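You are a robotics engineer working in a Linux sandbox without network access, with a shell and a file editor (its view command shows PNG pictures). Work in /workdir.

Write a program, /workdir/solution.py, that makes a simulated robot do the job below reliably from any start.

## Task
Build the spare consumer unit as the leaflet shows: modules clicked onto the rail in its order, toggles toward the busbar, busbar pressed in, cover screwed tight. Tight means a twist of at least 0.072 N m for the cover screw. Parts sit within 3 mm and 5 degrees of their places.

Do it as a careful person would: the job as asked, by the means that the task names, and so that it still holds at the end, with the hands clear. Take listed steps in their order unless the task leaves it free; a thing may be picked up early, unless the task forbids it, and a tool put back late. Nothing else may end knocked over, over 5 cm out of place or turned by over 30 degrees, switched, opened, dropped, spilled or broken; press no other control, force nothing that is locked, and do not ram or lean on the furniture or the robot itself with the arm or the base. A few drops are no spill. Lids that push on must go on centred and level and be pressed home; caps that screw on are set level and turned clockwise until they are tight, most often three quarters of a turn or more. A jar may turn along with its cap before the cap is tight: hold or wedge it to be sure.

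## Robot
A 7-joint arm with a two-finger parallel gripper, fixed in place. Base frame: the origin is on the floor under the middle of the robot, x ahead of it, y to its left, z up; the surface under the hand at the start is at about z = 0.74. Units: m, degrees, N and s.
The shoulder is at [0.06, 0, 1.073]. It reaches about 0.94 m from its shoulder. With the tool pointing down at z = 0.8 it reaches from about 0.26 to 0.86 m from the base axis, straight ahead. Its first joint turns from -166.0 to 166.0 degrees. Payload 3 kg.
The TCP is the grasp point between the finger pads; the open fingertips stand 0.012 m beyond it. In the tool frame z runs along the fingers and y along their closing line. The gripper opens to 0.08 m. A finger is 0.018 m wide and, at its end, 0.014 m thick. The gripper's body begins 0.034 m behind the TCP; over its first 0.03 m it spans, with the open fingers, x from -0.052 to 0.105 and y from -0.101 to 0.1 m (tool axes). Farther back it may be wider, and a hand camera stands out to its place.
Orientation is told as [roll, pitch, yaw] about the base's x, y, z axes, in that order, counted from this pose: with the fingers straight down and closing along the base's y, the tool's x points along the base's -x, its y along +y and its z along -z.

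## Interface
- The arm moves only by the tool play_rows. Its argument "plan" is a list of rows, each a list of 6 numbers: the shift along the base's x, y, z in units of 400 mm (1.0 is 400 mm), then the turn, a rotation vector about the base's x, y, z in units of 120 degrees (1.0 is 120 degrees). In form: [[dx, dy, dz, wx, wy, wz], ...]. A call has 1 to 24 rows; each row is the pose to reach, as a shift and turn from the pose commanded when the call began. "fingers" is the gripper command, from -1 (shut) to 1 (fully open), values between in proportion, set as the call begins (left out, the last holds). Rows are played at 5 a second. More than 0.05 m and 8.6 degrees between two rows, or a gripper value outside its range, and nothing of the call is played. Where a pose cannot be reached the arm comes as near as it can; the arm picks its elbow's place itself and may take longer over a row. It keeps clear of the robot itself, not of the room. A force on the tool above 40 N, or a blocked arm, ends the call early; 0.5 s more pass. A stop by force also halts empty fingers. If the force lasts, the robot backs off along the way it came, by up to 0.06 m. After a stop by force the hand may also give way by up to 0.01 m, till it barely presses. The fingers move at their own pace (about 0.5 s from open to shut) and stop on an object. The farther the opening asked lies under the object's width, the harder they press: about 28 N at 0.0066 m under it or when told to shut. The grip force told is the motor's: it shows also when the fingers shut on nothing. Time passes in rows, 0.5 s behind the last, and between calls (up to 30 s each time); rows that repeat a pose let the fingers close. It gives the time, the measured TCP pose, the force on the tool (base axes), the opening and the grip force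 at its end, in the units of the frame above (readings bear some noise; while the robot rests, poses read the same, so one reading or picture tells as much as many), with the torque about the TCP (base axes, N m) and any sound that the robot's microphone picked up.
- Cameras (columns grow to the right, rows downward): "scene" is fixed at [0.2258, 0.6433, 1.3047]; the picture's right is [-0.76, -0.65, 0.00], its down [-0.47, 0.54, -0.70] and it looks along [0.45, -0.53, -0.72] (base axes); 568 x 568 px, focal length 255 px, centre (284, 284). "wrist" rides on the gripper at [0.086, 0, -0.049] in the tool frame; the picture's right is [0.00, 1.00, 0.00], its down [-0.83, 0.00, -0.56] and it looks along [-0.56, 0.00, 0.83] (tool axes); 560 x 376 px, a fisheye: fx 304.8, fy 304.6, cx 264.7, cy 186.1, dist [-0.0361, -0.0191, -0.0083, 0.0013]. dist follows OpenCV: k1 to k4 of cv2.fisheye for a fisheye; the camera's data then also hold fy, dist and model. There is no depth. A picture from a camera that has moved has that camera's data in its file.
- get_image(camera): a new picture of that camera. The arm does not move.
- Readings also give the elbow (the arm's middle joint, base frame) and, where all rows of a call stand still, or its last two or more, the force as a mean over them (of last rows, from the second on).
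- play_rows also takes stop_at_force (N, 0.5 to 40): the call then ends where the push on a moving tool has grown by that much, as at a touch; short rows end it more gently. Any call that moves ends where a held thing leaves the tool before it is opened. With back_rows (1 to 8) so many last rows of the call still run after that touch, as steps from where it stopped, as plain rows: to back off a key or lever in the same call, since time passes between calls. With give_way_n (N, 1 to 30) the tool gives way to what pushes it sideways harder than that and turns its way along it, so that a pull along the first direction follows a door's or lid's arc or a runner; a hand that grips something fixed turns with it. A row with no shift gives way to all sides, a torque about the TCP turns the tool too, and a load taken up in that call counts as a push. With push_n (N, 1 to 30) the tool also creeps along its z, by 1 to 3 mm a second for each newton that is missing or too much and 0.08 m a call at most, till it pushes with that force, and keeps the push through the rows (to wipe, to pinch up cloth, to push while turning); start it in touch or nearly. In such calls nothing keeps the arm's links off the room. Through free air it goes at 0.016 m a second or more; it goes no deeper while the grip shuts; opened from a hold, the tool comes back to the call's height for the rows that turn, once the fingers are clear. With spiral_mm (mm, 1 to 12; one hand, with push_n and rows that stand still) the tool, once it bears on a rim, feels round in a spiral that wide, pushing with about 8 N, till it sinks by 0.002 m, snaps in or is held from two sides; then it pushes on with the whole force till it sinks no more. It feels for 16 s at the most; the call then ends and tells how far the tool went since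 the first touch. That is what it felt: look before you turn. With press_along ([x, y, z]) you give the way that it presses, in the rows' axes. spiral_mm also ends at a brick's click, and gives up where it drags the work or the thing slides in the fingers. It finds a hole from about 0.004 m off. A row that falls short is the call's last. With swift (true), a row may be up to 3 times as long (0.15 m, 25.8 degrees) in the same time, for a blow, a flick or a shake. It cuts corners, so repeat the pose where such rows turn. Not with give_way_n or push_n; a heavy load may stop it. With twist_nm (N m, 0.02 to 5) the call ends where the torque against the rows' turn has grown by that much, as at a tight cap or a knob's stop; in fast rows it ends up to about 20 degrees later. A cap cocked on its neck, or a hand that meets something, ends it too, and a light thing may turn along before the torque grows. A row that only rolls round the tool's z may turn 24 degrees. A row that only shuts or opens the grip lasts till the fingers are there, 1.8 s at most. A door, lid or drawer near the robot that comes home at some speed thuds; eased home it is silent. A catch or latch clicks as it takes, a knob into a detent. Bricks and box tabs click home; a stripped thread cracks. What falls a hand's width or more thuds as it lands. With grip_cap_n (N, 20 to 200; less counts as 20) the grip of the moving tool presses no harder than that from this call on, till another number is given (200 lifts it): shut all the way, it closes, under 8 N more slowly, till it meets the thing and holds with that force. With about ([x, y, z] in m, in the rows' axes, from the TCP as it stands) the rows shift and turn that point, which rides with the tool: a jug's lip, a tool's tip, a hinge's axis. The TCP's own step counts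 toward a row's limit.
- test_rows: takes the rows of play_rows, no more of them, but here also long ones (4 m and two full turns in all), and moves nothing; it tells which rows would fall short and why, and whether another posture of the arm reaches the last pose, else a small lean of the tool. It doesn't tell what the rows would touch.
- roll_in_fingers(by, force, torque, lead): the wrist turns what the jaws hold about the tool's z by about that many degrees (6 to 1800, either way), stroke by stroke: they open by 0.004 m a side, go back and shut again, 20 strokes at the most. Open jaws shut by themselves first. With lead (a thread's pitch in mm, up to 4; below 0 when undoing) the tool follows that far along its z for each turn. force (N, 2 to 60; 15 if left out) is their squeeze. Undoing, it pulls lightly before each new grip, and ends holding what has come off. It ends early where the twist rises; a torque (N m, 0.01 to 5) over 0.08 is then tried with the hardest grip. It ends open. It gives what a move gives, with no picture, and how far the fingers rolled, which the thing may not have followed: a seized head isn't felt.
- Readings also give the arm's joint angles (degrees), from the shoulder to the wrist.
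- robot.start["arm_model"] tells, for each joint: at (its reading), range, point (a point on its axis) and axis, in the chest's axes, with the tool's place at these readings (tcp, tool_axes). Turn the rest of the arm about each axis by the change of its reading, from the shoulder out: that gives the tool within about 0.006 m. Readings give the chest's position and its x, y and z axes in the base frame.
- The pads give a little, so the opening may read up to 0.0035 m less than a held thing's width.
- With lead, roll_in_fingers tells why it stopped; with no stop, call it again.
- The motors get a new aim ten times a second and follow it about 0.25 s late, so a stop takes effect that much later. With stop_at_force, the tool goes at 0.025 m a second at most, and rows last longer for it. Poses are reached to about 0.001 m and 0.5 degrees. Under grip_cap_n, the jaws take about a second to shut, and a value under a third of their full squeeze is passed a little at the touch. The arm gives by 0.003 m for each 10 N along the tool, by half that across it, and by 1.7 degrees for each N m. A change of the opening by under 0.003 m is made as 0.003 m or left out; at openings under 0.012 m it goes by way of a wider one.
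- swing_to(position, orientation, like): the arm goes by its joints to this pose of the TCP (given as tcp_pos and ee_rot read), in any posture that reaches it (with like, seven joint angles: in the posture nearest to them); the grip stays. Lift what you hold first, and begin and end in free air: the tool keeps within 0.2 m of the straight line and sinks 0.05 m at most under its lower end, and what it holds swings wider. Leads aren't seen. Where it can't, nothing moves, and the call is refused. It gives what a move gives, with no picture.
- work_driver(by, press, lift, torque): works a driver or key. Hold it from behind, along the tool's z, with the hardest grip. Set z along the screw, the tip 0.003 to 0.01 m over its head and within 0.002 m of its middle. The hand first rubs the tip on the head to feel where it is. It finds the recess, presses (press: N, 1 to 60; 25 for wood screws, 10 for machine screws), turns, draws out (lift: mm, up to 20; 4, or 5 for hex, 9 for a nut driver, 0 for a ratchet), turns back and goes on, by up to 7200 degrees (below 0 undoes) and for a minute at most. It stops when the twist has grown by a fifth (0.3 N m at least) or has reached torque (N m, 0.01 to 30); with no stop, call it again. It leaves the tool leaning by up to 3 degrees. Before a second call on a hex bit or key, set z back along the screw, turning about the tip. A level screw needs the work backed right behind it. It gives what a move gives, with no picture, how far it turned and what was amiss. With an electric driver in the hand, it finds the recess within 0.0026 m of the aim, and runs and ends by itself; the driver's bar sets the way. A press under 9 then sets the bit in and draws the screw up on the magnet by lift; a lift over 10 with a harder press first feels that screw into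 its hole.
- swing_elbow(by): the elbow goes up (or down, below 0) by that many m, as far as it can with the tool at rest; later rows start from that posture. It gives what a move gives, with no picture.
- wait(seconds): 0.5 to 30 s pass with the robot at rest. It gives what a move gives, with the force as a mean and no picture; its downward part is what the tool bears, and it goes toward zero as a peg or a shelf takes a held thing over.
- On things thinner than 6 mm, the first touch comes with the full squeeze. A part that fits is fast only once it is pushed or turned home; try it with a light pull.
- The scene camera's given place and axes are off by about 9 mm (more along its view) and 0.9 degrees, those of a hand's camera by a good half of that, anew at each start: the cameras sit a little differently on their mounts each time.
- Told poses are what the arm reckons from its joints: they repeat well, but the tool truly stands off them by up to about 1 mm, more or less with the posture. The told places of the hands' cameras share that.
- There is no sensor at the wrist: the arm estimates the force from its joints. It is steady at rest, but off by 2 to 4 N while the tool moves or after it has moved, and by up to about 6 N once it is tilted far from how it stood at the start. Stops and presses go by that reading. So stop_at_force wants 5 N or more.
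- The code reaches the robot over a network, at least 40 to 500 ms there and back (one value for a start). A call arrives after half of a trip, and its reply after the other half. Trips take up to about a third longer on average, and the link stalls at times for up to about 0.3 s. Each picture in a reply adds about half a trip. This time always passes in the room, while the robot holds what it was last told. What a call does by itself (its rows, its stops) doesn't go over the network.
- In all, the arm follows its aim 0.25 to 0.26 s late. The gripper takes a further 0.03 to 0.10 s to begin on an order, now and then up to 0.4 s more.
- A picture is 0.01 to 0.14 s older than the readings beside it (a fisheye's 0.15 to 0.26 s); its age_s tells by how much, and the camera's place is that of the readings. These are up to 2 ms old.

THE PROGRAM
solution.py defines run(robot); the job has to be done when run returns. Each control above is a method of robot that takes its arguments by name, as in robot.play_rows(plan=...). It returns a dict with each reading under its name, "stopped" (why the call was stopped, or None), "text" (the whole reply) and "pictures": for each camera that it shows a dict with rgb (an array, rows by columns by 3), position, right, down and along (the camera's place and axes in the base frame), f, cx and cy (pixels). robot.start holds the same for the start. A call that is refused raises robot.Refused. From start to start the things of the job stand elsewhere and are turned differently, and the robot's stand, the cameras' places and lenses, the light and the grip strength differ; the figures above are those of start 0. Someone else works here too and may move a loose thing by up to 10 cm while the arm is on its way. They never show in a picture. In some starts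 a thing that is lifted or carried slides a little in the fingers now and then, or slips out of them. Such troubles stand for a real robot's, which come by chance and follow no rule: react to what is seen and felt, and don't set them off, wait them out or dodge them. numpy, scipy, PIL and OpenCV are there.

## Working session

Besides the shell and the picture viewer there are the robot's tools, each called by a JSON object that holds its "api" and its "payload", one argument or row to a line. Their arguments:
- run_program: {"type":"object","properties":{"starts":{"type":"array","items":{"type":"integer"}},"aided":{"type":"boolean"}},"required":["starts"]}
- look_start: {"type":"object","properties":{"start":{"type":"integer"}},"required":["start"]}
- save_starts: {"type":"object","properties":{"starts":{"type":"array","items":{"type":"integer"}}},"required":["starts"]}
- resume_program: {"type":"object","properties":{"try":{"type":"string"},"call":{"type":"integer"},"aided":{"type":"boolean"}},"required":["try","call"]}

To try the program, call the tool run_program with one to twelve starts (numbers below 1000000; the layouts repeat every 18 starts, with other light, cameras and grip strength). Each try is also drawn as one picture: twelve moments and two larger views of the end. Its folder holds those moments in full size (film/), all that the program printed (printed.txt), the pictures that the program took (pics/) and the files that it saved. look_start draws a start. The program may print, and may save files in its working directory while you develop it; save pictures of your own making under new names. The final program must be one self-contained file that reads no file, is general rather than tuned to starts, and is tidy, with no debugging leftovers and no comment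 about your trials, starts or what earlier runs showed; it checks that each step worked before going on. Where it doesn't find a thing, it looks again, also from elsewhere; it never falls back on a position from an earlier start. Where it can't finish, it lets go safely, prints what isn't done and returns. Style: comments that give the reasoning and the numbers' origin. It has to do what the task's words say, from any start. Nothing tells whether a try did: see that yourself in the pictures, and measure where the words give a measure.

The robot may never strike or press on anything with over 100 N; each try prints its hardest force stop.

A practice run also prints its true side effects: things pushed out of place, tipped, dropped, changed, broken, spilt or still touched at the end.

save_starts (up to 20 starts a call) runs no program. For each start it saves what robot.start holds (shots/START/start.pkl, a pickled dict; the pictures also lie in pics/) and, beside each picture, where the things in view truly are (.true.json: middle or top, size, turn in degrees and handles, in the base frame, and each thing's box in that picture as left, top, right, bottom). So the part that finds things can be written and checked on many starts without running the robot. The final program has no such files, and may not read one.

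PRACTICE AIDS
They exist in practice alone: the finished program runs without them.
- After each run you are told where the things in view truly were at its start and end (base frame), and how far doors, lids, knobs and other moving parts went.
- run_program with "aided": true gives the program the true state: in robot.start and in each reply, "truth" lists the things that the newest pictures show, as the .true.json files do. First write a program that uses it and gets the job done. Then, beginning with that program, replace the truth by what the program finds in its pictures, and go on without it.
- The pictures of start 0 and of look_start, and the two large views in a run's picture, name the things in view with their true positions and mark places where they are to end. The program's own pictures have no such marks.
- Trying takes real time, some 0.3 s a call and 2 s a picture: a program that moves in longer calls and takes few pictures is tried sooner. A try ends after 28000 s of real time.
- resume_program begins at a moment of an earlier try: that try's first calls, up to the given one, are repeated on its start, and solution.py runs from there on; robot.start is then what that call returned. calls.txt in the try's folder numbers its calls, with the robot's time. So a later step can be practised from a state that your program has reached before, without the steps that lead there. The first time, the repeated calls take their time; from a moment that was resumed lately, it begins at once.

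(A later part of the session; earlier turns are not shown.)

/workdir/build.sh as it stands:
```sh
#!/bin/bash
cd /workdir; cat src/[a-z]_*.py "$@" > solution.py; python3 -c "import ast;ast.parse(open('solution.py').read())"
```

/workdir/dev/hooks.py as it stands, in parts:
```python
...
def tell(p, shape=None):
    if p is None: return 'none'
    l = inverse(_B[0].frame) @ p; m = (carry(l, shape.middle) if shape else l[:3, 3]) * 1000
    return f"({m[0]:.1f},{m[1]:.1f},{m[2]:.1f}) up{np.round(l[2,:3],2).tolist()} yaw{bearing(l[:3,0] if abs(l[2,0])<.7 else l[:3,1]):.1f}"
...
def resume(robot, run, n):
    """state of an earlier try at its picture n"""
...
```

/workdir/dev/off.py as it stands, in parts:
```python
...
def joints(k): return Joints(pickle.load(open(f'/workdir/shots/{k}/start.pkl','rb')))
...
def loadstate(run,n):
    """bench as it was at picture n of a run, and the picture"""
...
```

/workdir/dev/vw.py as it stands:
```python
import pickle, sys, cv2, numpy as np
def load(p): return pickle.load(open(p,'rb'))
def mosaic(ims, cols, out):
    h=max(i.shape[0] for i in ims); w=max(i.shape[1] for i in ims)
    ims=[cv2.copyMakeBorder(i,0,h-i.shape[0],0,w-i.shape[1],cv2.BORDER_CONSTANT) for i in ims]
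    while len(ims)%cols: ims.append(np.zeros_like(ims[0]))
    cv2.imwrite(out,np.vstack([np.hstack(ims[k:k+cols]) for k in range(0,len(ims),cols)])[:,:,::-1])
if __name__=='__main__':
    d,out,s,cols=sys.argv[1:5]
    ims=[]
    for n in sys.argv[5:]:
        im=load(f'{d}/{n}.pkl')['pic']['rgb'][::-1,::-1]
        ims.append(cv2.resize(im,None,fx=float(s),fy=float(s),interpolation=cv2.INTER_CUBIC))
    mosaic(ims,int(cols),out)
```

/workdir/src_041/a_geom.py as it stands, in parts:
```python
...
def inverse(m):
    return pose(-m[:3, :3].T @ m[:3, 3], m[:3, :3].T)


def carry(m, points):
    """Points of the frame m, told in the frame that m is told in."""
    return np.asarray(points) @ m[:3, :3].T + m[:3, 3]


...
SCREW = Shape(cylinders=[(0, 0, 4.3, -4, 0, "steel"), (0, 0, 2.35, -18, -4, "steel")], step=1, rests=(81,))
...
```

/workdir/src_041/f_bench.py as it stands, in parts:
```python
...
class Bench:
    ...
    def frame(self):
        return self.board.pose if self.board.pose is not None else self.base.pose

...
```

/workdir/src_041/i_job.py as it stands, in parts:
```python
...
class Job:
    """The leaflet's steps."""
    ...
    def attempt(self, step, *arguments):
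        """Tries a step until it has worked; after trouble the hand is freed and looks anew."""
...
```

```bash
cd /workdir; ls dev | tr '\n' ' '; echo; cat dev/t14.py | head -40; ls dev/t1*.py; grep -n "get_image" runs/042_start74/calls.txt | sed -n 33,36p
```

```text
c1.py c2.py c3.py c4.py c5.py d1.py d2.py d3.py d4.py d5.py d6.py d7.py ed.py f1.py f2.py f3.py g1.py g2.py g3.py g4.py g5.py g6.py geo.py hooks.py i1.py k1.py k2.py k3.py l1.py m1.py m2.py m3.py m4.py m5.py off.py p1.py p2.py p3.py p4.py p5.py p6.py p7.py p8.py p9.py q1.py q2.py q3.py q4.py r1.py r2.py r3.py r4.py r5.py r6.py r7.py r8.py r9.py s1.py s2.py s3.py s4.py s5.py s6.py s7.py s8.py s9.py t1.py t10.py t11.py t12.py t13.py t14.py t2.py t3.py t4.py t5.py t6.py t7.py t8.py t9.py v1.py v2.py v3.py vw.py w1.py w2.py xlib.py 


import os
_k = int(os.getcwd().split('start')[-1]); _rng = np.random.default_rng(_k)
_travel = Bench.travel
_J = []
def _slipping(b, goal, spare=0.0):
    j = _J[0]
    if b.held is not None and j.hand.move.final and b.held in _J[1] and np.linalg.norm((goal[:3, 3] - b.at())[:2]) < 0.15:
        _J[1].remove(b.held)
        away = np.linalg.norm((goal - b.arm.aim)[:2, 3]); back = _rng.uniform(0.0, 0.09)
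        at = blend(goal, b.arm.aim, min(0.5, back / away)); at[2, 3] = goal[2, 3]
        _travel(b, at @ turn(Y, _rng.uniform(-15, 15)))
        log('FAKE SLIP', b.held.name, tell(j.hand.held_pose, b.held.shape))
        b.arm.grip(min(0.08, b.arm.opening + 0.02))
        raise Trouble('fake slip')
    return _travel(b, goal, spare)
Bench.travel = _slipping
_init = Job.__init__
def _jinit(j, hand):
    _init(j, hand); b = j.bench
    drops = [b.modules[i] for i in _rng.permutation(9)[:3]] + [[b.busbar], [b.cover], [b.busbar, b.cover]][_k % 3]
    _J[:] = [j, drops]
Job.__init__ = _jinit
dev/t1.py
dev/t10.py
dev/t11.py
dev/t12.py
dev/t13.py
dev/t14.py
113:113 168.9 s get_image
116:116 171.7 s get_image
119:119 175.9 s get_image
122:122 178.0 s get_image
```

```bash
cd /workdir; cat > dev/t15.py <<'E'


def run(robot):
    arm, b, hand = resume(robot, '042_start74', 35)
    job = Job(hand)
    job.attempt(job.rescue, b.screws[1], b.modules)
    print('rescued', tell(b.screws[1].pose, SCREW))
E
./build.sh dev/hooks.py dev/t15.py
```

```text
(no output)
```

{"api": "resume_program", "payload": {
  "try": "042_start74",
  "call": 119
}}

```text
start 74: the program ran to its end; ended at 218 s after 32 calls; force stops 0; side effects: none; picture: runs/043_start74/film.png
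truly, at the start (base frame, m): front cover middle [0.563, 0.297, 0.778], turned -45.0 degrees; main switch middle [0.179, 0.688, 0.79], turned -45.0 degrees; safety switch middle [0.129, 0.738, 0.79], turned -45.0 degrees; forty amp breaker middle [0.062, 0.621, 0.79], turned -45.0 degrees; thirty-two amp breaker middle [0.228, 0.639, 0.79], turned -45.0 degrees; sixteen amp breaker middle [-0.001, 0.684, 0.79], turned -45.0 degrees; sixteen amp breaker middle [0.133, 0.55, 0.79], turned -45.0 degrees; six amp breaker middle [0.098, 0.585, 0.79], turned -45.0 degrees; six amp breaker middle [0.087, 0.78, 0.79], turned -45.0 degrees; blank module middle [0.03, 0.653, 0.786], turned -45.0 degrees; busbar middle [0.013, 0.546, 0.753], turned -45.0 degrees; consumer unit board middle [0.317, 0.458, 0.754], turned -45.0 degrees; consumer unit base middle [0.352, 0.494, 0.787], turned -45.0 degrees
truly, at the end (base frame, m): front cover middle [0.563, 0.297, 0.778], turned -45.0 degrees; main switch middle [0.179, 0.688, 0.79], turned -45.0 degrees; safety switch middle [0.129, 0.737, 0.79], turned -45.0 degrees; forty amp breaker middle [0.062, 0.621, 0.79], turned -45.0 degrees; thirty-two amp breaker middle [0.228, 0.639, 0.79], turned -45.0 degrees; sixteen amp breaker middle [-0.001, 0.684, 0.79], turned -45.0 degrees; sixteen amp breaker middle [0.133, 0.55, 0.79], turned -45.0 degrees; six amp breaker middle [0.098, 0.585, 0.79], turned -45.0 degrees; six amp breaker middle [0.087, 0.78, 0.79], turned -45.0 degrees; blank module middle [0.03, 0.653, 0.786], turned -45.0 degrees; busbar middle [0.013, 0.546, 0.753], turned -45.0 degrees; cover screw middle [0.332, 0.303, 0.755], turned 124.0 degrees; consumer unit board middle [0.317, 0.458, 0.754], turned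 -45.0 degrees; cross screwdriver middle [0.479, 0.204, 0.767], turned -45.0 degrees; consumer unit base middle [0.352, 0.494, 0.787], turned -45.0 degrees; consumer unit leaflet middle [0.528, 0.643, 0.873], turned -47.0 degrees
truly, parts that move: bench leaf turns from 0 (shut) to 90 (open) degrees: -0 at the start, -0 to -0 on the way, -0 at the end
rescued (-149.3,-119.9,3.6) up[0.2, 0.97, 0.17] yaw78.1
```

```bash
cd /workdir; for s in 84 72 77 81 83 89; do echo "== $s"; grep -E "TROUBLE|gone|pop|thud|crack" runs/042_start$s/log.txt | grep -vE "\] (mount_next|rescue|take|move|insert|travel) TROUBLE.*XXXX" | sed 's/; the commanded pose is now the measured one//' | awk '{k=$1; if(k!=p) print; p=k}' | cut -c1-150; done
```

```text
== 84
[319s v44]     ! heard: pop F [0.2 0.4 0.1] w 0.045 q [27.4, 35.6, -5.7, 107.8, 5.2, 37.0, -72.4]
[359s v48]     ! heard: snap, pop F [ 1.4 -0.6 15.5] w 0.045 q 
[571s v68]     ! heard: pop F [ 1.5  0.4 -0.5] w 0.045 q [-0.5, 47.3, 33.9, 96.5, -34.5, 46.9, -40.7]
[784s v90] move TROUBLE stopped in row 12: the held thing left the tool
[846s v101] move TROUBLE stopped in row 6: the held thing left the tool
[1013s v124] move TROUBLE stopped in row 15: the held thing left the tool
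[1034s v129] gone ['screwdriver']
[1459s v167] move TROUBLE the arm fell 5 mm and 0 degrees short
[1744s v174] gauge TROUBLE the driver has slid in the fingers
[1813s v178] move TROUBLE stopped in row 12: the held thing left the tool
== 72
== 77
[246s v38] take TROUBLE the fingers missed the main switch
[257s v39] gone ['main switch']
[476s v64]     ! heard: snap, pop F [-1.8 -3.1 19.2] w 0.0447 q 
[630s v80]     ! heard: snap, pop F [-3.  -3.8 20.2] w 0.0447 q 
== 81
[845s v81]     ! heard: snap, pop F [-4.2 -2.2 17.7] w 0.0446 q 
[1198s v114] take TROUBLE the fingers missed the cover screw
== 83
[622s v69]     ! heard: snap, pop F [-1.5 -3.2 21.1] w 0.0448 q 
== 89
[784s v79]     ! heard: pop F [-2.9 -2.7  7.1] w 0.0445 q [31.2, 50.8, 26.0, 85.3, -26.0, 50.0, -69.4]
```

```bash
cd /workdir; W=170 ./lg 042_start84 770 1100 "sighting|align|tip|test|measure" | head -70; echo ....; W=170 ./lg 042_start84 1400 1900 "sighting|align|test|measure|roll|feel" | head -70
```

```text
[772s v90]   feel False (-171.8,-121.7,19.9) y146 p-0 F [ 1.2  0.6 -0.9]
[775s v90]   feel True (-172.1,-121.9,13.6) y146 p-0 F [2.1 0.  0.3]
[778s v90]   lowered (-160.9,-128.4,3.1) up[-0.09, 0.98, 0.16] yaw-123.8 (-172.7,-121.7,14.6) y146 p-0
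[781s v90] take True w 0.0074
[788s v90]     ! out of reach, approached as far as the arm can: row 1 F [ 1.3  1.  -1. ] w 0.0 q [8.8, 21.5, 35.7, 118.5, -16.1, 43.6, -113.7]
[812s v96]   screw 1 0.92 (-150.9,106.4,3.7) yaw-115.8
[816s v97]   screw 2 0.91 (-151.2,106.5,3.7) yaw-116.0
[816s v97] freed
[822s v99]   screw 1 0.92 (-150.5,106.4,3.7) yaw-116.4
[827s v100]   screw 2 0.9 (-150.8,106.5,3.7) yaw-116.3
[827s v100] move screw (-150.8,106.5,3.7) yaw-116.3 (-160.2,111.1,15.9) y154 p50 -> (0.7,113.3,76.0) yaw50.0 (-7.2,119.9,88.2) y-40 p-31 w8 cost 6.1 FINAL
[833s v101]   screw 3 0.88 (-150.9,106.3,3.7) yaw-114.8
[836s v101]   feel False (-161.3,110.2,20.9) y155 p50 F [3.5 0.8 0.8]
[838s v101]   feel False (-160.3,110.8,14.3) y156 p50 F [1.7 0.6 3.4]
[841s v101]   lowered (-151.3,105.9,3.7) yaw-114.8 (-161.2,110.6,16.3) y156 p50
[844s v101] take True w 0.0077
[870s v107]   screw 1 0.9 (-163.4,129.7,3.7) yaw31.5
[874s v108]   screw 2 0.87 (-163.6,129.5,3.7) yaw31.8
[874s v108] freed
[881s v110]   screw 1 0.89 (-163.5,129.8,3.7) yaw31.1
[885s v111]   screw 2 0.85 (-163.8,129.6,3.7) yaw29.3
[885s v111] move screw (-163.8,129.6,3.7) yaw29.3 (-159.7,122.3,16.3) y119 p25 -> (-140.0,310.0,3.7) yaw-90.0 (-148.4,310.0,16.3) y0 p25 w8 cost 10.0 
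[890s v112]   screw 3 0.85 (-163.7,129.7,3.7) yaw29.7
[894s v112]   feel False (-159.5,122.5,20.9) y120 p25 F [ 1.5  1.9 -1.2]
[897s v112]   feel True (-159.7,122.2,14.5) y120 p25 F [2.6 4.  0.2]
[900s v112]   lowered (-163.9,129.9,2.9) yaw29.7 (-160.1,122.7,15.4) y120 p25
[903s v112] take True w 0.0077
[908s v113] inspect [0. 0. 0.] [0. 0. 0.]
[914s v113]   feel True (-148.8,310.2,4.3) yaw-90.2 F [0.8 1.  1.7]
[922s v115]   screw 1 0.86 (-141.2,311.5,3.7) yaw-93.3
[926s v116]   screw 2 0.84 (-141.7,311.2,3.7) yaw-92.2
[926s v116] move screw (-141.7,311.2,3.7) yaw-92.2 (-152.1,311.6,15.9) y178 p50 -> (0.7,113.3,76.0) yaw50.0 (-7.2,119.9,88.2) y-40 p-31 w8 cost 5.1 FINAL
[932s v117]   screw 3 0.84 (-141.8,311.0,3.7) yaw-91.5
[936s v117]   feel False (-152.7,310.9,21.1) y178 p50 F [ 3.4  0.2 -0.5]
[938s v117]   feel False (-152.0,311.8,14.3) y178 p50 F [1.9 1.5 2.4]
[941s v117]   lowered (-142.0,310.7,3.7) yaw-91.5 (-152.0,310.5,16.0) y179 p50
[943s v117] take True w 0.0077
[952s v118] inspect [0. 0. 0.] [0. 0. 0.]
[957s v118]   feel True (8.5,113.3,91.1) yaw49.7 F [ 1.9  1.7 -0.5]
[962s v118]   feel True (0.5,113.8,84.2) yaw50.2 F [ 1.   3.  -0.9]
[962s v118]   peck [0. 0.] (3.6, 1.5, 0.7)
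[970s v119]   screw 1 0.82 (-0.6,112.6,78.4) yaw0.0
[974s v120]   screw 2 0.84 (0.9,113.1,73.0) yaw0.0
[983s v120]   feel True (1.5,113.6,92.9) y90 p-0 F [ 3.  -0.1  0.3]
[983s v120]   touch 0.1
[984s v120] DONE set_screw screw catches 10
[991s v122]   screw 1 0.89 (-159.7,-286.1,3.7) yaw127.2
[995s v123]   screw 2 0.87 (-159.9,-286.1,3.7) yaw127.6
[995s v123] move screw (-159.9,-286.1,3.7) yaw127.6 (-159.3,-285.7,14.6) y38 p0 -> (-140.0,310.0,3.7) yaw-90.0 (-140.7,310.0,14.6) y-180 p-0 w8 cost 6.6 
[1000s v124]   screw 3 0.88 (-159.8,-286.0,3.7) yaw127.7
[1004s v124]   feel False (-159.2,-285.7,14.4) y38 p0 F [2.3 1.2 1.1]
[1007s v124]   lowered (-159.8,-286.0,3.7) yaw127.7 (-158.4,-284.9,15.1) y38 p0
[1010s v124] take True w 0.0077
[1034s v129] gone ['screwdriver']
[1034s v129] find screwdriver 0.02 (-268.2,26.6,93.1) up[-0.04, 0.49, 0.87] yaw-13.8
[1034s v129] tumbled screwdriver 0.03 (-256.6,2.2,-0.2) up[0.0, 1.0, 0.05] yaw-5.0
[1067s v130]   screw 1 0.9 (-186.1,-46.0,3.7) yaw117.7
[1071s v131]   screw 2 0.8 (-186.2,-46.1,3.7) yaw119.1
[1071s v131] find screwdriver 0.02 (-268.2,26.6,93.1) up[-0.04, 0.49, 0.87] yaw-13.8
[1071s v131] tumbled screwdriver 0.03 (-256.6,2.2,-0.2) up[0.0, 1.0, 0.05] yaw-5.0
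[1071s v131] freed
....
[1408s v167]   land True expected 4.63 is 5.91 []
[1426s v167]   land True expected 4.21 is 5.31 []
[1443s v167]   land True expected 3.91 is 5.21 []
[1458s v167]   land False expected 3.51 is 4.81 []
[1459s v167] move TROUBLE the arm fell 5 mm and 0 degrees short
[1459s v167] tighten TROUBLE the arm fell 5 mm and 0 degrees short
[1479s v167] DONE driver pivot 0.0316 (-115.4,-224.2,21.2) y90 p29
[1485s v167] DONE driver put_back 0.0446 (-115.2,-223.7,68.9) y90 p29
[1488s v167] freed
[1492s v168]   screw 1 0.81 (-0.6,112.6,77.8) yaw0.0
[1496s v169]   screw 2 0.81 (1.3,113.7,69.6) yaw0.0
[1504s v169]   touch -1.9
[1506s v169] DONE set_screw screw catches 10
[1510s v170] move screwdriver (-112.3,-294.5,11.8) up[0.0, 1.0, 0.05] yaw178.4 (-110.2,-221.6,16.5) y88 p30 -> (-169.8,-69.7,61.8) up[-0.0, 0.84, 0.54] yaw180.0 (-169.8,-
[1522s v171]   lowered (-112.6,-294.8,12.4) up[-0.0, 1.0, 0.08] yaw179.1 (-111.5,-222.4,19.6) y89 p28
[1525s v171] take True w 0.0325
[1536s v171] DONE driver pivot 0.0313 (-169.3,-167.8,181.3) y90 p-0
[1537s v171] DONE driver take 0.0313 (-170.8,-158.2,231.5) y90 p0
[1549s v172]   tip 0.31 [ -0.3  -0.9 180.6]
[1555s v172]   land True expected 3.8 is 4.4 []
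[1573s v172]   land True expected 3.11 is 4.0 []
[1590s v172]   land True expected 3.31 is 3.61 []
[1610s v172]   land True expected 1.91 is 2.51 []
[1648s v172]   land True expected 1.31 is 2.31 []
[1686s v172]   land False expected 0.8 is 4.82 []
[1695s v173]   tip 0.34 [ -0.6  -1.2 183.2]
[1702s v173]   land True expected 0.8 is 2.21 [0. 0.]
[1729s v173] DONE driver tighten 0.0313 (0.9,115.0,281.6) y-10 p1
[1744s v174]   tip 0.3 [ -1.2  -0.6 185.8]
[1744s v174] gauge TROUBLE the driver has slid in the fingers
[1744s v174] tighten TROUBLE the driver has slid in the fingers
[1763s v174] DONE driver pivot 0.0313 (-114.2,-212.7,23.5) y90 p29
[1769s v174] DONE driver put_back 0.0443 (-114.1,-213.3,72.5) y90 p29
[1772s v174] freed
[1776s v175]   screw 1 0.87 (0.3,-112.3,78.1) yaw0.0
[1780s v176]   screw 2 0.78 (1.0,-112.3,81.0) up[-0.0, -0.0, -1.0] yaw0.0
[1788s v176]   touch 0.2
[1789s v176] DONE set_screw screw catches 10
[1794s v177] move screwdriver (-113.7,-298.3,11.8) up[0.0, 1.0, 0.05] yaw177.1 (-110.0,-226.0,16.6) y87 p0 -> (-20.0,-360.0,11.8) up[0.0, 1.0, 0.05] yaw120.0 (42.7,-323.8
[1807s v178]   lowered (-114.0,-298.3,11.8) up[-0.0, 1.0, 0.05] yaw177.3 (-110.6,-225.8,16.8) y87 p0
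[1810s v178] take True w 0.0322
[1832s v183] find screwdriver 0.54 (-18.8,-356.3,11.8) up[-0.0, 1.0, 0.05] yaw119.9
[1832s v183] tumbled screwdriver 0.54 (-18.8,-356.3,11.8) up[-0.0, 1.0, 0.05] yaw119.9
[1832s v183] freed
[1860s v184]   screw 1 0.86 (0.5,-112.0,77.9) yaw0.0
[1864s v185]   screw 2 0.75 (0.7,-112.0,81.0) up[-0.0, -0.0, -1.0] yaw0.0
[1872s v185]   touch 0.3
[1874s v185] DONE set_screw screw catches 10
[1878s v186] move screwdriver (-18.9,-356.0,11.8) up[-0.0, 1.0, 0.05] yaw119.7 (44.4,-319.8,16.5) y30 p30 -> (-169.8,-69.7,61.8) up[-0.0, 0.84, 0.54] yaw180.0 (-169.8,-8.
[1888s v187]   lowered (-18.1,-356.0,9.4) up[-0.0, 1.0, 0.09] yaw120.1 (44.9,-319.7,17.0) y30 p28
[1891s v187] take True w 0.0325
```

```bash
cd /workdir; ./build.sh dev/hooks.py; python3 -c "import solution"; rm -f log.txt
```

```text
(no output)
```

{"api": "run_program", "payload": {
  "starts": [92,73,75,79,80,86,88]
}}

```text
start 92: the program ran to its end; ended at 2133 s after 1564 calls; force stops 0; side effects: none; picture: runs/044_start92/film.png
truly, at the start (base frame, m): front cover middle [0.563, 0.297, 0.778], turned -45.0 degrees; main switch middle [0.179, 0.688, 0.79], turned -45.0 degrees; safety switch middle [0.13, 0.737, 0.79], turned -45.0 degrees; forty amp breaker middle [0.062, 0.621, 0.79], turned -45.0 degrees; thirty-two amp breaker middle [0.229, 0.638, 0.79], turned -45.0 degrees; sixteen amp breaker middle [-0.001, 0.684, 0.79], turned -45.0 degrees; sixteen amp breaker middle [0.133, 0.55, 0.79], turned -45.0 degrees; six amp breaker middle [0.098, 0.585, 0.79], turned -45.0 degrees; six amp breaker middle [0.087, 0.78, 0.79], turned -45.0 degrees; blank module middle [0.031, 0.653, 0.786], turned -45.0 degrees; busbar middle [0.014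, 0.546, 0.753], turned -45.0 degrees; cover screw middle [0.448, 0.164, 0.755], turned -158.0 degrees; consumer unit board middle [0.317, 0.458, 0.754], turned -45.0 degrees; consumer unit base middle [0.352, 0.493, 0.787], turned -45.0 degrees; consumer unit leaflet middle [0.528, 0.643, 0.873], turned -47.0 degrees; cross screwdriver middle [0.479, 0.204, 0.767], turned -45.0 degrees
truly, at the end (base frame, m): front cover middle [0.352, 0.493, 0.814], turned -45.0 degrees; main switch middle [0.41, 0.437, 0.797], turned -45.0 degrees; safety switch middle [0.384, 0.462, 0.797], turned -46.0 degrees; forty amp breaker middle [0.365, 0.481, 0.797], turned -46.0 degrees; thirty-two amp breaker middle [0.352, 0.494, 0.797], turned -45.0 degrees; sixteen amp breaker middle [0.327, 0.519, 0.797], turned -45.0 degrees; sixteen amp breaker middle [0.34, 0.507, 0.796], turned -45.0 degrees; six amp breaker middle [0.314, 0.532, 0.797], turned -45.0 degrees; six amp breaker middle [0.302, 0.545, 0.797], turned -46.0 degrees; blank module middle [0.289, 0.558, 0.793], turned -45.0 degrees; cover screw middle [0.432, 0.414, 0.819], turned -129.0 degrees; cross screwdriver middle [0.481, 0.205, 0.767], turned -45.0 degrees; consumer unit board middle [0.317, 0.458, 0.754], turned -45.0 degrees; consumer unit base middle [0.352, 0.494, 0.787], turned -45.0 degrees; consumer unit leaflet middle [0.528, 0.643, 0.873], turned -47.0 degrees
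truly, parts that move: bench leaf turns from 0 (shut) to 90 (open) degrees: -0 at the start, -0 to -0 on the way, -0 at the end
clock 2133 cpu 184 heard {'snap': 12, 'pop': 2}
The unit is built and both screws are tight.

start 73: the program ran to its end; ended at 1907 s after 1250 calls; force stops 0; side effects: none; picture: runs/044_start73/film.png
truly, at the start (base frame, m): front cover middle [0.563, 0.368, 0.778], turned -45.0 degrees; main switch middle [0.179, 0.759, 0.79], turned -45.0 degrees; safety switch middle [0.13, 0.808, 0.79], turned -45.0 degrees; forty amp breaker middle [0.062, 0.692, 0.79], turned -45.0 degrees; thirty-two amp breaker middle [0.229, 0.709, 0.79], turned -45.0 degrees; sixteen amp breaker middle [-0.001, 0.755, 0.79], turned -45.0 degrees; sixteen amp breaker middle [0.133, 0.621, 0.79], turned -45.0 degrees; six amp breaker middle [0.098, 0.656, 0.79], turned -45.0 degrees; six amp breaker middle [0.087, 0.851, 0.79], turned -45.0 degrees; blank module middle [0.239, 0.807, 0.761], turned 48.0 degrees; busbar middle [0.315, 0.393, 0.756], turned 17.0 degrees
truly, at the end (base frame, m): front cover middle [0.352, 0.566, 0.814], turned -45.0 degrees; main switch middle [0.409, 0.508, 0.797], turned -45.0 degrees; safety switch middle [0.384, 0.534, 0.797], turned -45.0 degrees; forty amp breaker middle [0.365, 0.553, 0.797], turned -45.0 degrees; thirty-two amp breaker middle [0.352, 0.565, 0.797], turned -45.0 degrees; sixteen amp breaker middle [0.339, 0.578, 0.797], turned -46.0 degrees; sixteen amp breaker middle [0.327, 0.591, 0.797], turned -45.0 degrees; six amp breaker middle [0.314, 0.604, 0.797], turned -45.0 degrees; six amp breaker middle [0.301, 0.616, 0.797], turned -45.0 degrees; blank module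 middle [0.289, 0.629, 0.793], turned -45.0 degrees; cover screw middle [0.432, 0.485, 0.819], turned -101.0 degrees; cross screwdriver middle [0.482, 0.275, 0.767], turned -45.0 degrees; consumer unit board middle [0.317, 0.53, 0.754], turned -45.0 degrees; consumer unit base middle [0.352, 0.565, 0.787], turned -45.0 degrees
truly, parts that move: bench leaf turns from 0 (shut) to 90 (open) degrees: -0 at the start, -0 to -0 on the way, -0 at the end
clock 1907 cpu 87 heard {'snap': 10, 'pop': 0}
The unit is built and both screws are tight.

start 75: the program ran to its end; ended at 1747 s after 1278 calls; force stops 1, the hardest at 40 N; side effects: none; picture: runs/044_start75/film.png
truly, at the start (base frame, m): front cover middle [0.674, -0.136, 0.778], turned 167.0 degrees; main switch middle [0.687, 0.458, 0.77], turned -6.0 degrees; safety switch middle [0.613, 0.53, 0.79], turned -90.0 degrees; forty amp breaker middle [0.483, 0.495, 0.79], turned -90.0 degrees; thirty-two amp breaker middle [0.613, 0.39, 0.79], turned -90.0 degrees; sixteen amp breaker middle [0.483, 0.585, 0.79], turned -90.0 degrees; sixteen amp breaker middle [0.483, 0.395, 0.79], turned -90.0 degrees; six amp breaker middle [0.483, 0.445, 0.79], turned -90.0 degrees; six amp breaker middle [0.613, 0.59, 0.79], turned -90.0 degrees; blank module middle [0.407, 0.516, 0.761], turned 144.0 degrees; busbar middle [0.435, 0.29, 0.756], turned 66.0 degrees; cover screw middle [0.483, 0.143, 0.756], turned 19.0 degrees; cover screw middle [0.435, -0.127, 0.756], turned 139.0 degrees; cross screwdriver middle [0.483, -0.095, 0.767], turned -90.0 degrees; consumer unit base middle [0.598, 0.2, 0.787], turned -90.0 degrees; consumer unit board middle [0.548, 0.2, 0.754], turned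 -90.0 degrees
truly, at the end (base frame, m): front cover middle [0.598, 0.201, 0.814], turned 90.0 degrees; main switch middle [0.599, 0.119, 0.797], turned -90.0 degrees; safety switch middle [0.599, 0.155, 0.797], turned -90.0 degrees; forty amp breaker middle [0.599, 0.182, 0.797], turned -90.0 degrees; thirty-two amp breaker middle [0.599, 0.2, 0.797], turned -90.0 degrees; sixteen amp breaker middle [0.599, 0.218, 0.796], turned -90.0 degrees; sixteen amp breaker middle [0.599, 0.236, 0.797], turned -91.0 degrees; six amp breaker middle [0.599, 0.254, 0.797], turned -90.0 degrees; six amp breaker middle [0.599, 0.272, 0.796], turned -90.0 degrees; blank module middle [0.599, 0.29, 0.793], turned -90.0 degrees; cover screw middle [0.599, 0.087, 0.819], turned -104.0 degrees; cross screwdriver middle [0.486, -0.096, 0.767], turned -91.0 degrees; consumer unit board middle [0.548, 0.2, 0.754], turned -90.0 degrees; consumer unit base middle [0.599, 0.2, 0.787], turned -90.0 degrees
truly, parts that move: bench leaf turns from 0 (shut) to 90 (open) degrees: -0 at the start, -0 to -0 on the way, -0 at the end
clock 1747 cpu 99 heard {'snap': 12, 'pop': 2}
The unit is built and both screws are tight.

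start 79: the program ran to its end; ended at 1486 s after 1070 calls; force stops 0; side effects: none; picture: runs/044_start79/film.png
truly, at the start (base frame, m): front cover middle [0.563, 0.368, 0.778], turned -45.0 degrees; main switch middle [0.179, 0.759, 0.79], turned -45.0 degrees; safety switch middle [0.13, 0.808, 0.79], turned -45.0 degrees; forty amp breaker middle [0.062, 0.692, 0.79], turned -45.0 degrees; thirty-two amp breaker middle [0.229, 0.709, 0.79], turned -45.0 degrees; sixteen amp breaker middle [-0.001, 0.755, 0.79], turned -45.0 degrees; sixteen amp breaker middle [0.133, 0.621, 0.79], turned -45.0 degrees; six amp breaker middle [0.098, 0.656, 0.79], turned -45.0 degrees; six amp breaker middle [0.087, 0.851, 0.79], turned -45.0 degrees; blank module middle [0.031, 0.723, 0.786], turned -45.0 degrees; busbar middle [0.322, 0.354, 0.756], turned 25.0 degrees; cover screw middle [0.301, 0.458, 0.756], turned -79.0 degrees; cover screw middle [0.456, 0.193, 0.756], turned -122.0 degrees; cross screwdriver middle [0.479, 0.274, 0.767], turned -45.0 degrees; consumer unit base middle [0.352, 0.564, 0.787], turned -45.0 degrees; consumer unit board middle [0.317, 0.529, 0.754], turned -45.0 degrees
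truly, at the end (base frame, m): front cover middle [0.353, 0.566, 0.814], turned -45.0 degrees; main switch middle [0.41, 0.508, 0.797], turned -45.0 degrees; safety switch middle [0.385, 0.534, 0.797], turned -45.0 degrees; forty amp breaker middle [0.366, 0.553, 0.797], turned -45.0 degrees; thirty-two amp breaker middle [0.353, 0.566, 0.797], turned -45.0 degrees; sixteen amp breaker middle [0.327, 0.591, 0.797], turned -45.0 degrees; sixteen amp breaker middle [0.34, 0.578, 0.797], turned -45.0 degrees; six amp breaker middle [0.302, 0.617, 0.797], turned -45.0 degrees; six amp breaker middle [0.315, 0.604, 0.797], turned -45.0 degrees; blank module middle [0.289, 0.629, 0.793], turned -45.0 degrees; cover screw middle [0.433, 0.486, 0.819], turned -69.0 degrees; cross screwdriver middle [0.483, 0.276, 0.767], turned -46.0 degrees; consumer unit board middle [0.317, 0.53, 0.754], turned -45.0 degrees; consumer unit base middle [0.353, 0.566, 0.787], turned -45.0 degrees; consumer unit leaflet middle [0.556, 0.705, 0.873], turned -49.0 degrees
clock 1486 cpu 72 heard {'snap': 10, 'pop': 0}
The unit is built and both screws are tight.

start 80: the program ran to its end; ended at 1784 s after 1138 calls; force stops 0; side effects: cu driver on the floor; picture: runs/044_start80/film.png
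truly, at the start (base frame, m): front cover middle [0.563, 0.368, 0.778], turned -45.0 degrees; main switch middle [0.164, 0.731, 0.77], turned -19.0 degrees; safety switch middle [0.15, 0.849, 0.77], turned 121.0 degrees; forty amp breaker middle [0.062, 0.692, 0.79], turned -45.0 degrees; thirty-two amp breaker middle [0.229, 0.709, 0.79], turned -45.0 degrees; sixteen amp breaker middle [-0.001, 0.755, 0.79], turned -45.0 degrees; sixteen amp breaker middle [0.133, 0.621, 0.79], turned -45.0 degrees; six amp breaker middle [0.098, 0.656, 0.79], turned -45.0 degrees; six amp breaker middle [0.087, 0.851, 0.79], turned -45.0 degrees; blank module middle [0.031, 0.723, 0.786], turned -45.0 degrees; busbar middle [0.171, 0.451, 0.753], turned 118.0 degrees; cover screw middle [0.631, 0.434, 0.743], turned -142.0 degrees; consumer unit board middle [0.317, 0.529, 0.754], turned -45.0 degrees; consumer unit base middle [0.352, 0.564, 0.787], turned -45.0 degrees
truly, at the end (base frame, m): front cover middle [0.352, 0.565, 0.814], turned -45.0 degrees; main switch middle [0.409, 0.507, 0.797], turned -45.0 degrees; safety switch middle [0.384, 0.533, 0.797], turned -45.0 degrees; forty amp breaker middle [0.365, 0.552, 0.796], turned -45.0 degrees; thirty-two amp breaker middle [0.352, 0.564, 0.796], turned -46.0 degrees; sixteen amp breaker middle [0.326, 0.59, 0.796], turned -45.0 degrees; sixteen amp breaker middle [0.339, 0.577, 0.796], turned -45.0 degrees; six amp breaker middle [0.314, 0.603, 0.797], turned -45.0 degrees; six amp breaker middle [0.301, 0.615, 0.797], turned -45.0 degrees; blank module middle [0.288, 0.628, 0.793], turned -45.0 degrees; cover screw middle [0.272, 0.644, 0.824], turned 75.0 degrees; consumer unit base middle [0.352, 0.564,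 0.787], turned -45.0 degrees; consumer unit board middle [0.317, 0.529, 0.754], turned -45.0 degrees
clock 1752 cpu 440 heard {'snap': 15, 'pop': 5}
Gave up: the screwdriver is nowhere to be seen.
Not done: cover screw not tight, cover screw not tight, screwdriver not put back.

start 86: the program ran to its end; ended at 1646 s after 1200 calls; force stops 0; side effects: none; picture: runs/044_start86/film.png
truly, at the start (base frame, m): front cover middle [0.528, 0.332, 0.778], turned -45.0 degrees; main switch middle [0.164, 0.724, 0.77], turned 8.0 degrees; safety switch middle [0.094, 0.773, 0.79], turned -45.0 degrees; forty amp breaker middle [0.027, 0.656, 0.79], turned -45.0 degrees; thirty-two amp breaker middle [0.193, 0.674, 0.79], turned -45.0 degrees; sixteen amp breaker middle [-0.037, 0.72, 0.79], turned -45.0 degrees; sixteen amp breaker middle [0.098, 0.585, 0.79], turned -45.0 degrees; six amp breaker middle [0.062, 0.621, 0.79], turned -45.0 degrees; six amp breaker middle [0.052, 0.815, 0.79], turned -45.0 degrees; blank module middle [-0.005, 0.688, 0.786], turned -45.0 degrees; busbar middle [0.145, 0.456, 0.756], turned 46.0 degrees
truly, at the end (base frame, m): front cover middle [0.317, 0.529, 0.814], turned -45.0 degrees; main switch middle [0.374, 0.472, 0.797], turned -45.0 degrees; safety switch middle [0.348, 0.497, 0.797], turned -45.0 degrees; forty amp breaker middle [0.329, 0.516, 0.797], turned -45.0 degrees; thirty-two amp breaker middle [0.317, 0.529, 0.797], turned -45.0 degrees; sixteen amp breaker middle [0.291, 0.554, 0.797], turned -45.0 degrees; sixteen amp breaker middle [0.304, 0.542, 0.797], turned -45.0 degrees; six amp breaker middle [0.278, 0.567, 0.797], turned -45.0 degrees; six amp breaker middle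 [0.266, 0.58, 0.797], turned -45.0 degrees; blank module middle [0.253, 0.593, 0.793], turned -45.0 degrees; cover screw middle [0.396, 0.449, 0.819], turned -126.0 degrees; cross screwdriver middle [0.447, 0.24, 0.767], turned -46.0 degrees; consumer unit board middle [0.281, 0.494, 0.754], turned -45.0 degrees; consumer unit base middle [0.317, 0.529, 0.787], turned -45.0 degrees; consumer unit leaflet middle [0.515, 0.672, 0.873], turned -46.0 degrees
truly, parts that move: bench leaf turns from 0 (shut) to 90 (open) degrees: -0 at the start, -0 to -0 on the way, -0 at the end
clock 1646 cpu 140 heard {'snap': 10, 'pop': 0}
The unit is built and both screws are tight.

start 88: the program ran to its end; ended at 2104 s after 1198 calls; force stops 0; side effects: none; picture: runs/044_start88/film.png
truly, at the start (base frame, m): front cover middle [0.537, 0.347, 0.778], turned -47.0 degrees; main switch middle [0.144, 0.723, 0.79], turned -45.0 degrees; safety switch middle [0.094, 0.773, 0.79], turned -45.0 degrees; forty amp breaker middle [0.027, 0.656, 0.79], turned -45.0 degrees; thirty-two amp breaker middle [0.193, 0.674, 0.79], turned -45.0 degrees; sixteen amp breaker middle [-0.037, 0.72, 0.79], turned -45.0 degrees; sixteen amp breaker middle [0.098, 0.585, 0.79], turned -45.0 degrees; six amp breaker middle [0.062, 0.621, 0.79], turned -45.0 degrees; six amp breaker middle [0.052, 0.815, 0.79], turned -45.0 degrees; blank module middle [0.106, 0.854, 0.786], turned 48.0 degrees; busbar middle [0.159, 0.424, 0.756], turned 106.0 degrees; cover screw middle [0.244, 0.364, 0.756], turned -162.0 degrees; cover screw middle [0.381, 0.16, 0.743], turned -38.0 degrees; cross screwdriver middle [0.444, 0.239, 0.767], turned -45.0 degrees
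truly, at the end (base frame, m): front cover middle [0.318, 0.53, 0.814], turned -45.0 degrees; main switch middle [0.375, 0.473, 0.797], turned -45.0 degrees; safety switch middle [0.349, 0.498, 0.797], turned -45.0 degrees; forty amp breaker middle [0.33, 0.517, 0.796], turned -46.0 degrees; thirty-two amp breaker middle [0.318, 0.53, 0.797], turned -45.0 degrees; sixteen amp breaker middle [0.305, 0.543, 0.797], turned -45.0 degrees; sixteen amp breaker middle [0.292, 0.556, 0.796], turned -45.0 degrees; six amp breaker middle [0.28, 0.568, 0.797], turned -45.0 degrees; six amp breaker middle [0.267, 0.581, 0.796], turned -46.0 degrees; blank module middle [0.254, 0.594, 0.793], turned -46.0 degrees; cover screw middle [0.397, 0.45, 0.819], turned -109.0 degrees; cross screwdriver middle [0.447, 0.24, 0.767], turned -46.0 degrees; consumer unit board middle [0.282, 0.494, 0.754], turned -45.0 degrees; consumer unit base middle [0.318, 0.53, 0.787], turned -45.0 degrees; consumer unit leaflet middle [0.522, 0.656, 0.873], turned -42.0 degrees
truly, parts that move: bench leaf turns from 0 (shut) to 90 (open) degrees: -0 at the start, -0 to -0 on the way, -0 at the end
clock 2103 cpu 77 heard {'snap': 12, 'pop': 2}
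The unit is built and both screws are tight.
```

```bash
cd /workdir; grep -n "driver" runs/044_start80/log.txt | head -30 | cut -c1-230; echo; grep -E "TROUBLE|gone|pop|thud|crack" runs/044_start80/log.txt | sed 's/; the commanded pose is now the measured one//' | awk '{k=$1; if(k!=p) print; p=k}' | cut -c1-170 | head -20
```

```text
2:[68s v19] find screwdriver 0.47 (-115.4,-295.2,11.8) up[0.0, 1.0, 0.05] yaw179.6
351:[1194s v142] move screwdriver (-115.0,-294.8,11.8) up[0.0, 1.0, 0.05] yaw179.4 (-114.2,-221.9,16.5) y89 p30 -> (-169.8,-69.7,61.8) up[-0.0, 0.84, 0.54] yaw180.0 (-169.8,-8.9,102.3) y90 p-0 w32 cost 1.4 FINAL
352:[1200s v143]   measure screwdriver 2 0.43 (-114.8,-294.7,10.6) up[0.0, 1.0, 0.08] yaw-179.9
357:[1221s v143] DONE driver pivot 0.0314 (-169.4,-166.9,180.9) y90 p-1
358:[1222s v143] DONE driver take 0.0314 (-169.0,-157.7,231.7) y90 p0
365:[1246s v148] find screwdriver 0.02 (-260.0,68.3,-0.2) up[0.0, 1.0, 0.05] yaw178.8
366:[1246s v148] tumbled screwdriver 0.03 (-256.7,-13.9,-0.2) up[0.0, 1.0, 0.05] yaw-7.1
367:[1325s v163] find screwdriver 0.16 (-32.6,536.9,57.5) up[0.02, 0.83, -0.56] yaw144.0
368:[1350s v168] find screwdriver 0.05 (-294.5,-62.5,62.8) up[-0.03, 0.69, -0.72] yaw-26.5
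369:[1350s v168] tumbled screwdriver 0.03 (-255.7,-38.5,-0.2) up[0.0, 1.0, 0.05] yaw-4.6
370:[1394s v173] find screwdriver 0.0 none
371:[1394s v173] tumbled screwdriver 0.05 (133.3,23.0,10.6) up[0.0, 0.98, 0.19] yaw-176.5
372:[1431s v178] find screwdriver 0.02 (-311.4,-175.6,-0.2) up[-0.0, 1.0, 0.05] yaw48.0
373:[1431s v178] tumbled screwdriver 0.03 (-255.3,-167.2,-0.2) up[0.0, 1.0, 0.05] yaw-5.6
374:[1475s v183] find screwdriver 0.03 (-260.0,542.3,-0.2) up[0.0, 1.0, 0.05] yaw10.9
375:[1475s v183] tumbled screwdriver 0.03 (-255.9,124.8,-0.2) up[0.0, 1.0, 0.05] yaw-4.5
376:[1520s v188] find screwdriver 0.0 (216.3,-251.7,-0.2) up[0.0, 1.0, 0.05] yaw1.9
377:[1520s v188] tumbled screwdriver 0.03 (230.3,-211.6,65.1) up[-0.0, 1.0, -0.08] yaw22.8
378:[1559s v193] find screwdriver 0.0 none
379:[1559s v193] tumbled screwdriver 0.09 (186.7,144.1,89.3) up[-0.01, 0.97, 0.23] yaw154.3
380:[1596s v198] find screwdriver 0.03 (-342.0,-395.4,-0.2) up[-0.0, 1.0, 0.05] yaw79.3
381:[1596s v198] tumbled screwdriver 0.03 (-255.5,-348.3,-0.2) up[0.0, 1.0, 0.05] yaw-5.6
382:[1642s v203] find screwdriver 0.07 (324.0,-234.2,35.8) up[0.01, 0.99, -0.16] yaw158.1
383:[1642s v203] tumbled screwdriver 0.04 (351.7,-242.0,-0.2) up[0.0, 1.0, 0.05] yaw88.9
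384:[1689s v208] find screwdriver 0.03 (-294.3,325.1,-0.2) up[0.0, 1.0, 0.05] yaw0.3
385:[1689s v208] tumbled screwdriver 0.04 (-246.5,595.3,-0.2) up[-0.0, 1.0, 0.05] yaw-88.5
400:[1752s v213] find screwdriver 0.03 (64.4,588.6,-0.2) up[-0.0, 1.0, 0.05] yaw88.0
401:[1752s v213] tumbled screwdriver 0.05 (-203.0,606.9,-0.2) up[-0.0, 1.0, 0.05] yaw90.6
426:<run_path>.Lost: the screwdriver is nowhere to be seen

[143s v26]     ! heard: thud / stopped in row 10: the held thing left the tool F [ 3.4 -0.6  0.6] w 0.0 q [44.9, 24.1, -30.5, 126.5, 22.2, 34.2, -46.5]
[214s v36] gone ['main switch']
[497s v66]     ! heard: snap, pop F [ 3.3 -1.7 15.6] w 0.0448 q 
[538s v70]     ! heard: snap, pop F [ 3.5 -2.4 19.8] w 0.0448 q 
[579s v74]     ! heard: snap, pop F [ 4.4  0.5 18.4] w 0.0448 q 
[620s v78]     ! heard: snap, pop F [ 2.6 -1.9 18.3] w 0.0448 q 
[691s v86]     ! heard: pop F [ 3.7  0.  -1.5] w 0.0445 q [80.7, 39.6, -11.8, 99.0, 11.8, 42.5, -72.3]
[1225s v143] move TROUBLE stopped in row 11: the held thing left the tool
[1227s v143]     ! heard: thud, thud, thud F [ 2.37  0.33 -0.96] w 0.0 q [60.6, 1.6, 3.6, 127.0, -0.1, 51.5, -133.7]
```

```bash
cd /workdir; sed -n 351,364p runs/044_start80/log.txt | cut -c1-330; cat > dev/m6.py <<'E'
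from off import *
b,v=loadstate('044_start80',143)
print(b.frame.round(3))
print('shoulder in board', carry(inverse(b.frame),b.arm.joints.points[0]).round(3))
E
./o m6.py; grep -h -A3 "DONE driver take" runs/04[0-4]_start*/log.txt | grep -E "left the tool" | cut -c1-160; grep -c "DONE driver take" runs/04[0-4]_start*/log.txt | awk -F: '{s+=$2} END{print s}'
```

```text
[1194s v142] move screwdriver (-115.0,-294.8,11.8) up[0.0, 1.0, 0.05] yaw179.4 (-114.2,-221.9,16.5) y89 p30 -> (-169.8,-69.7,61.8) up[-0.0, 0.84, 0.54] yaw180.0 (-169.8,-8.9,102.3) y90 p-0 w32 cost 1.4 FINAL
[1200s v143]   measure screwdriver 2 0.43 (-114.8,-294.7,10.6) up[0.0, 1.0, 0.08] yaw-179.9
[1204s v143]   feel False (-114.7,-222.0,17.7) y90 p28 F [2.  0.7 3.1]
[1207s v143]   lowered (-114.8,-294.7,10.6) up[0.0, 1.0, 0.08] yaw-179.9 (-115.0,-222.2,16.7) y90 p28
[1209s v143] take True w 0.0329
[1214s v143]   feel False (-169.5,-155.3,5.8) up[-0.0, 0.84, 0.55] yaw-180.0 F [ 4.1 -0.7  1.6]
[1221s v143] DONE driver pivot 0.0314 (-169.4,-166.9,180.9) y90 p-1
[1222s v143] DONE driver take 0.0314 (-169.0,-157.7,231.7) y90 p0
[1225s v143]     ! stopped in row 11: the held thing left the tool; the commanded pose is now the measured one F [ 2.2  0.4 -0.8] w 0.0 q [60.6, 1.6, 3.6, 126.9, -0.2, 51.5, -133.8]
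[1225s v143] move TROUBLE stopped in row 11: the held thing left the tool; the commanded pose is now the measured one
[1225s v143] travel TROUBLE stopped in row 11: the held thing left the tool; the commanded pose is now the measured one
[1225s v143] gauge TROUBLE stopped in row 11: the held thing left the tool; the commanded pose is now the measured one
[1225s v143] tighten TROUBLE stopped in row 11: the held thing left the tool; the commanded pose is now the measured one
[1227s v143]     ! heard: thud, thud, thud F [ 2.37  0.33 -0.96] w 0.0 q [60.6, 1.6, 3.6, 127.0, -0.1, 51.5, -133.7]
[[ 0.708 -0.707 -0.     0.352]
 [ 0.707  0.708  0.     0.563]
 [ 0.    -0.     1.     0.752]
 [ 0.     0.     0.     1.   ]]
shoulder in board [-0.605 -0.192  0.321]
[1055s v121]     ! stopped in row 6: the held thing left the tool; the commanded pose is now the measured one F [ 3.  -0.9  0.3] w 0.0 q [57.4, -13.7, 0.0, 145.
[1055s v121] move TROUBLE stopped in row 6: the held thing left the tool; the commanded pose is now the measured one
[1055s v121] travel TROUBLE stopped in row 6: the held thing left the tool; the commanded pose is now the measured one
[1408s v152]     ! stopped in row 7: the held thing left the tool; the commanded pose is now the measured one F [-1.6  0.3  0.3] w 0.0 q [23.3, -16.1, -8.5, 147
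[1408s v152] move TROUBLE stopped in row 7: the held thing left the tool; the commanded pose is now the measured one
[1408s v152] travel TROUBLE stopped in row 7: the held thing left the tool; the commanded pose is now the measured one
[1225s v143]     ! stopped in row 11: the held thing left the tool; the commanded pose is now the measured one F [ 2.2  0.4 -0.8] w 0.0 q [60.6, 1.6, 3.6, 126.9
[1225s v143] move TROUBLE stopped in row 11: the held thing left the tool; the commanded pose is now the measured one
[1225s v143] travel TROUBLE stopped in row 11: the held thing left the tool; the commanded pose is now the measured one
34
```

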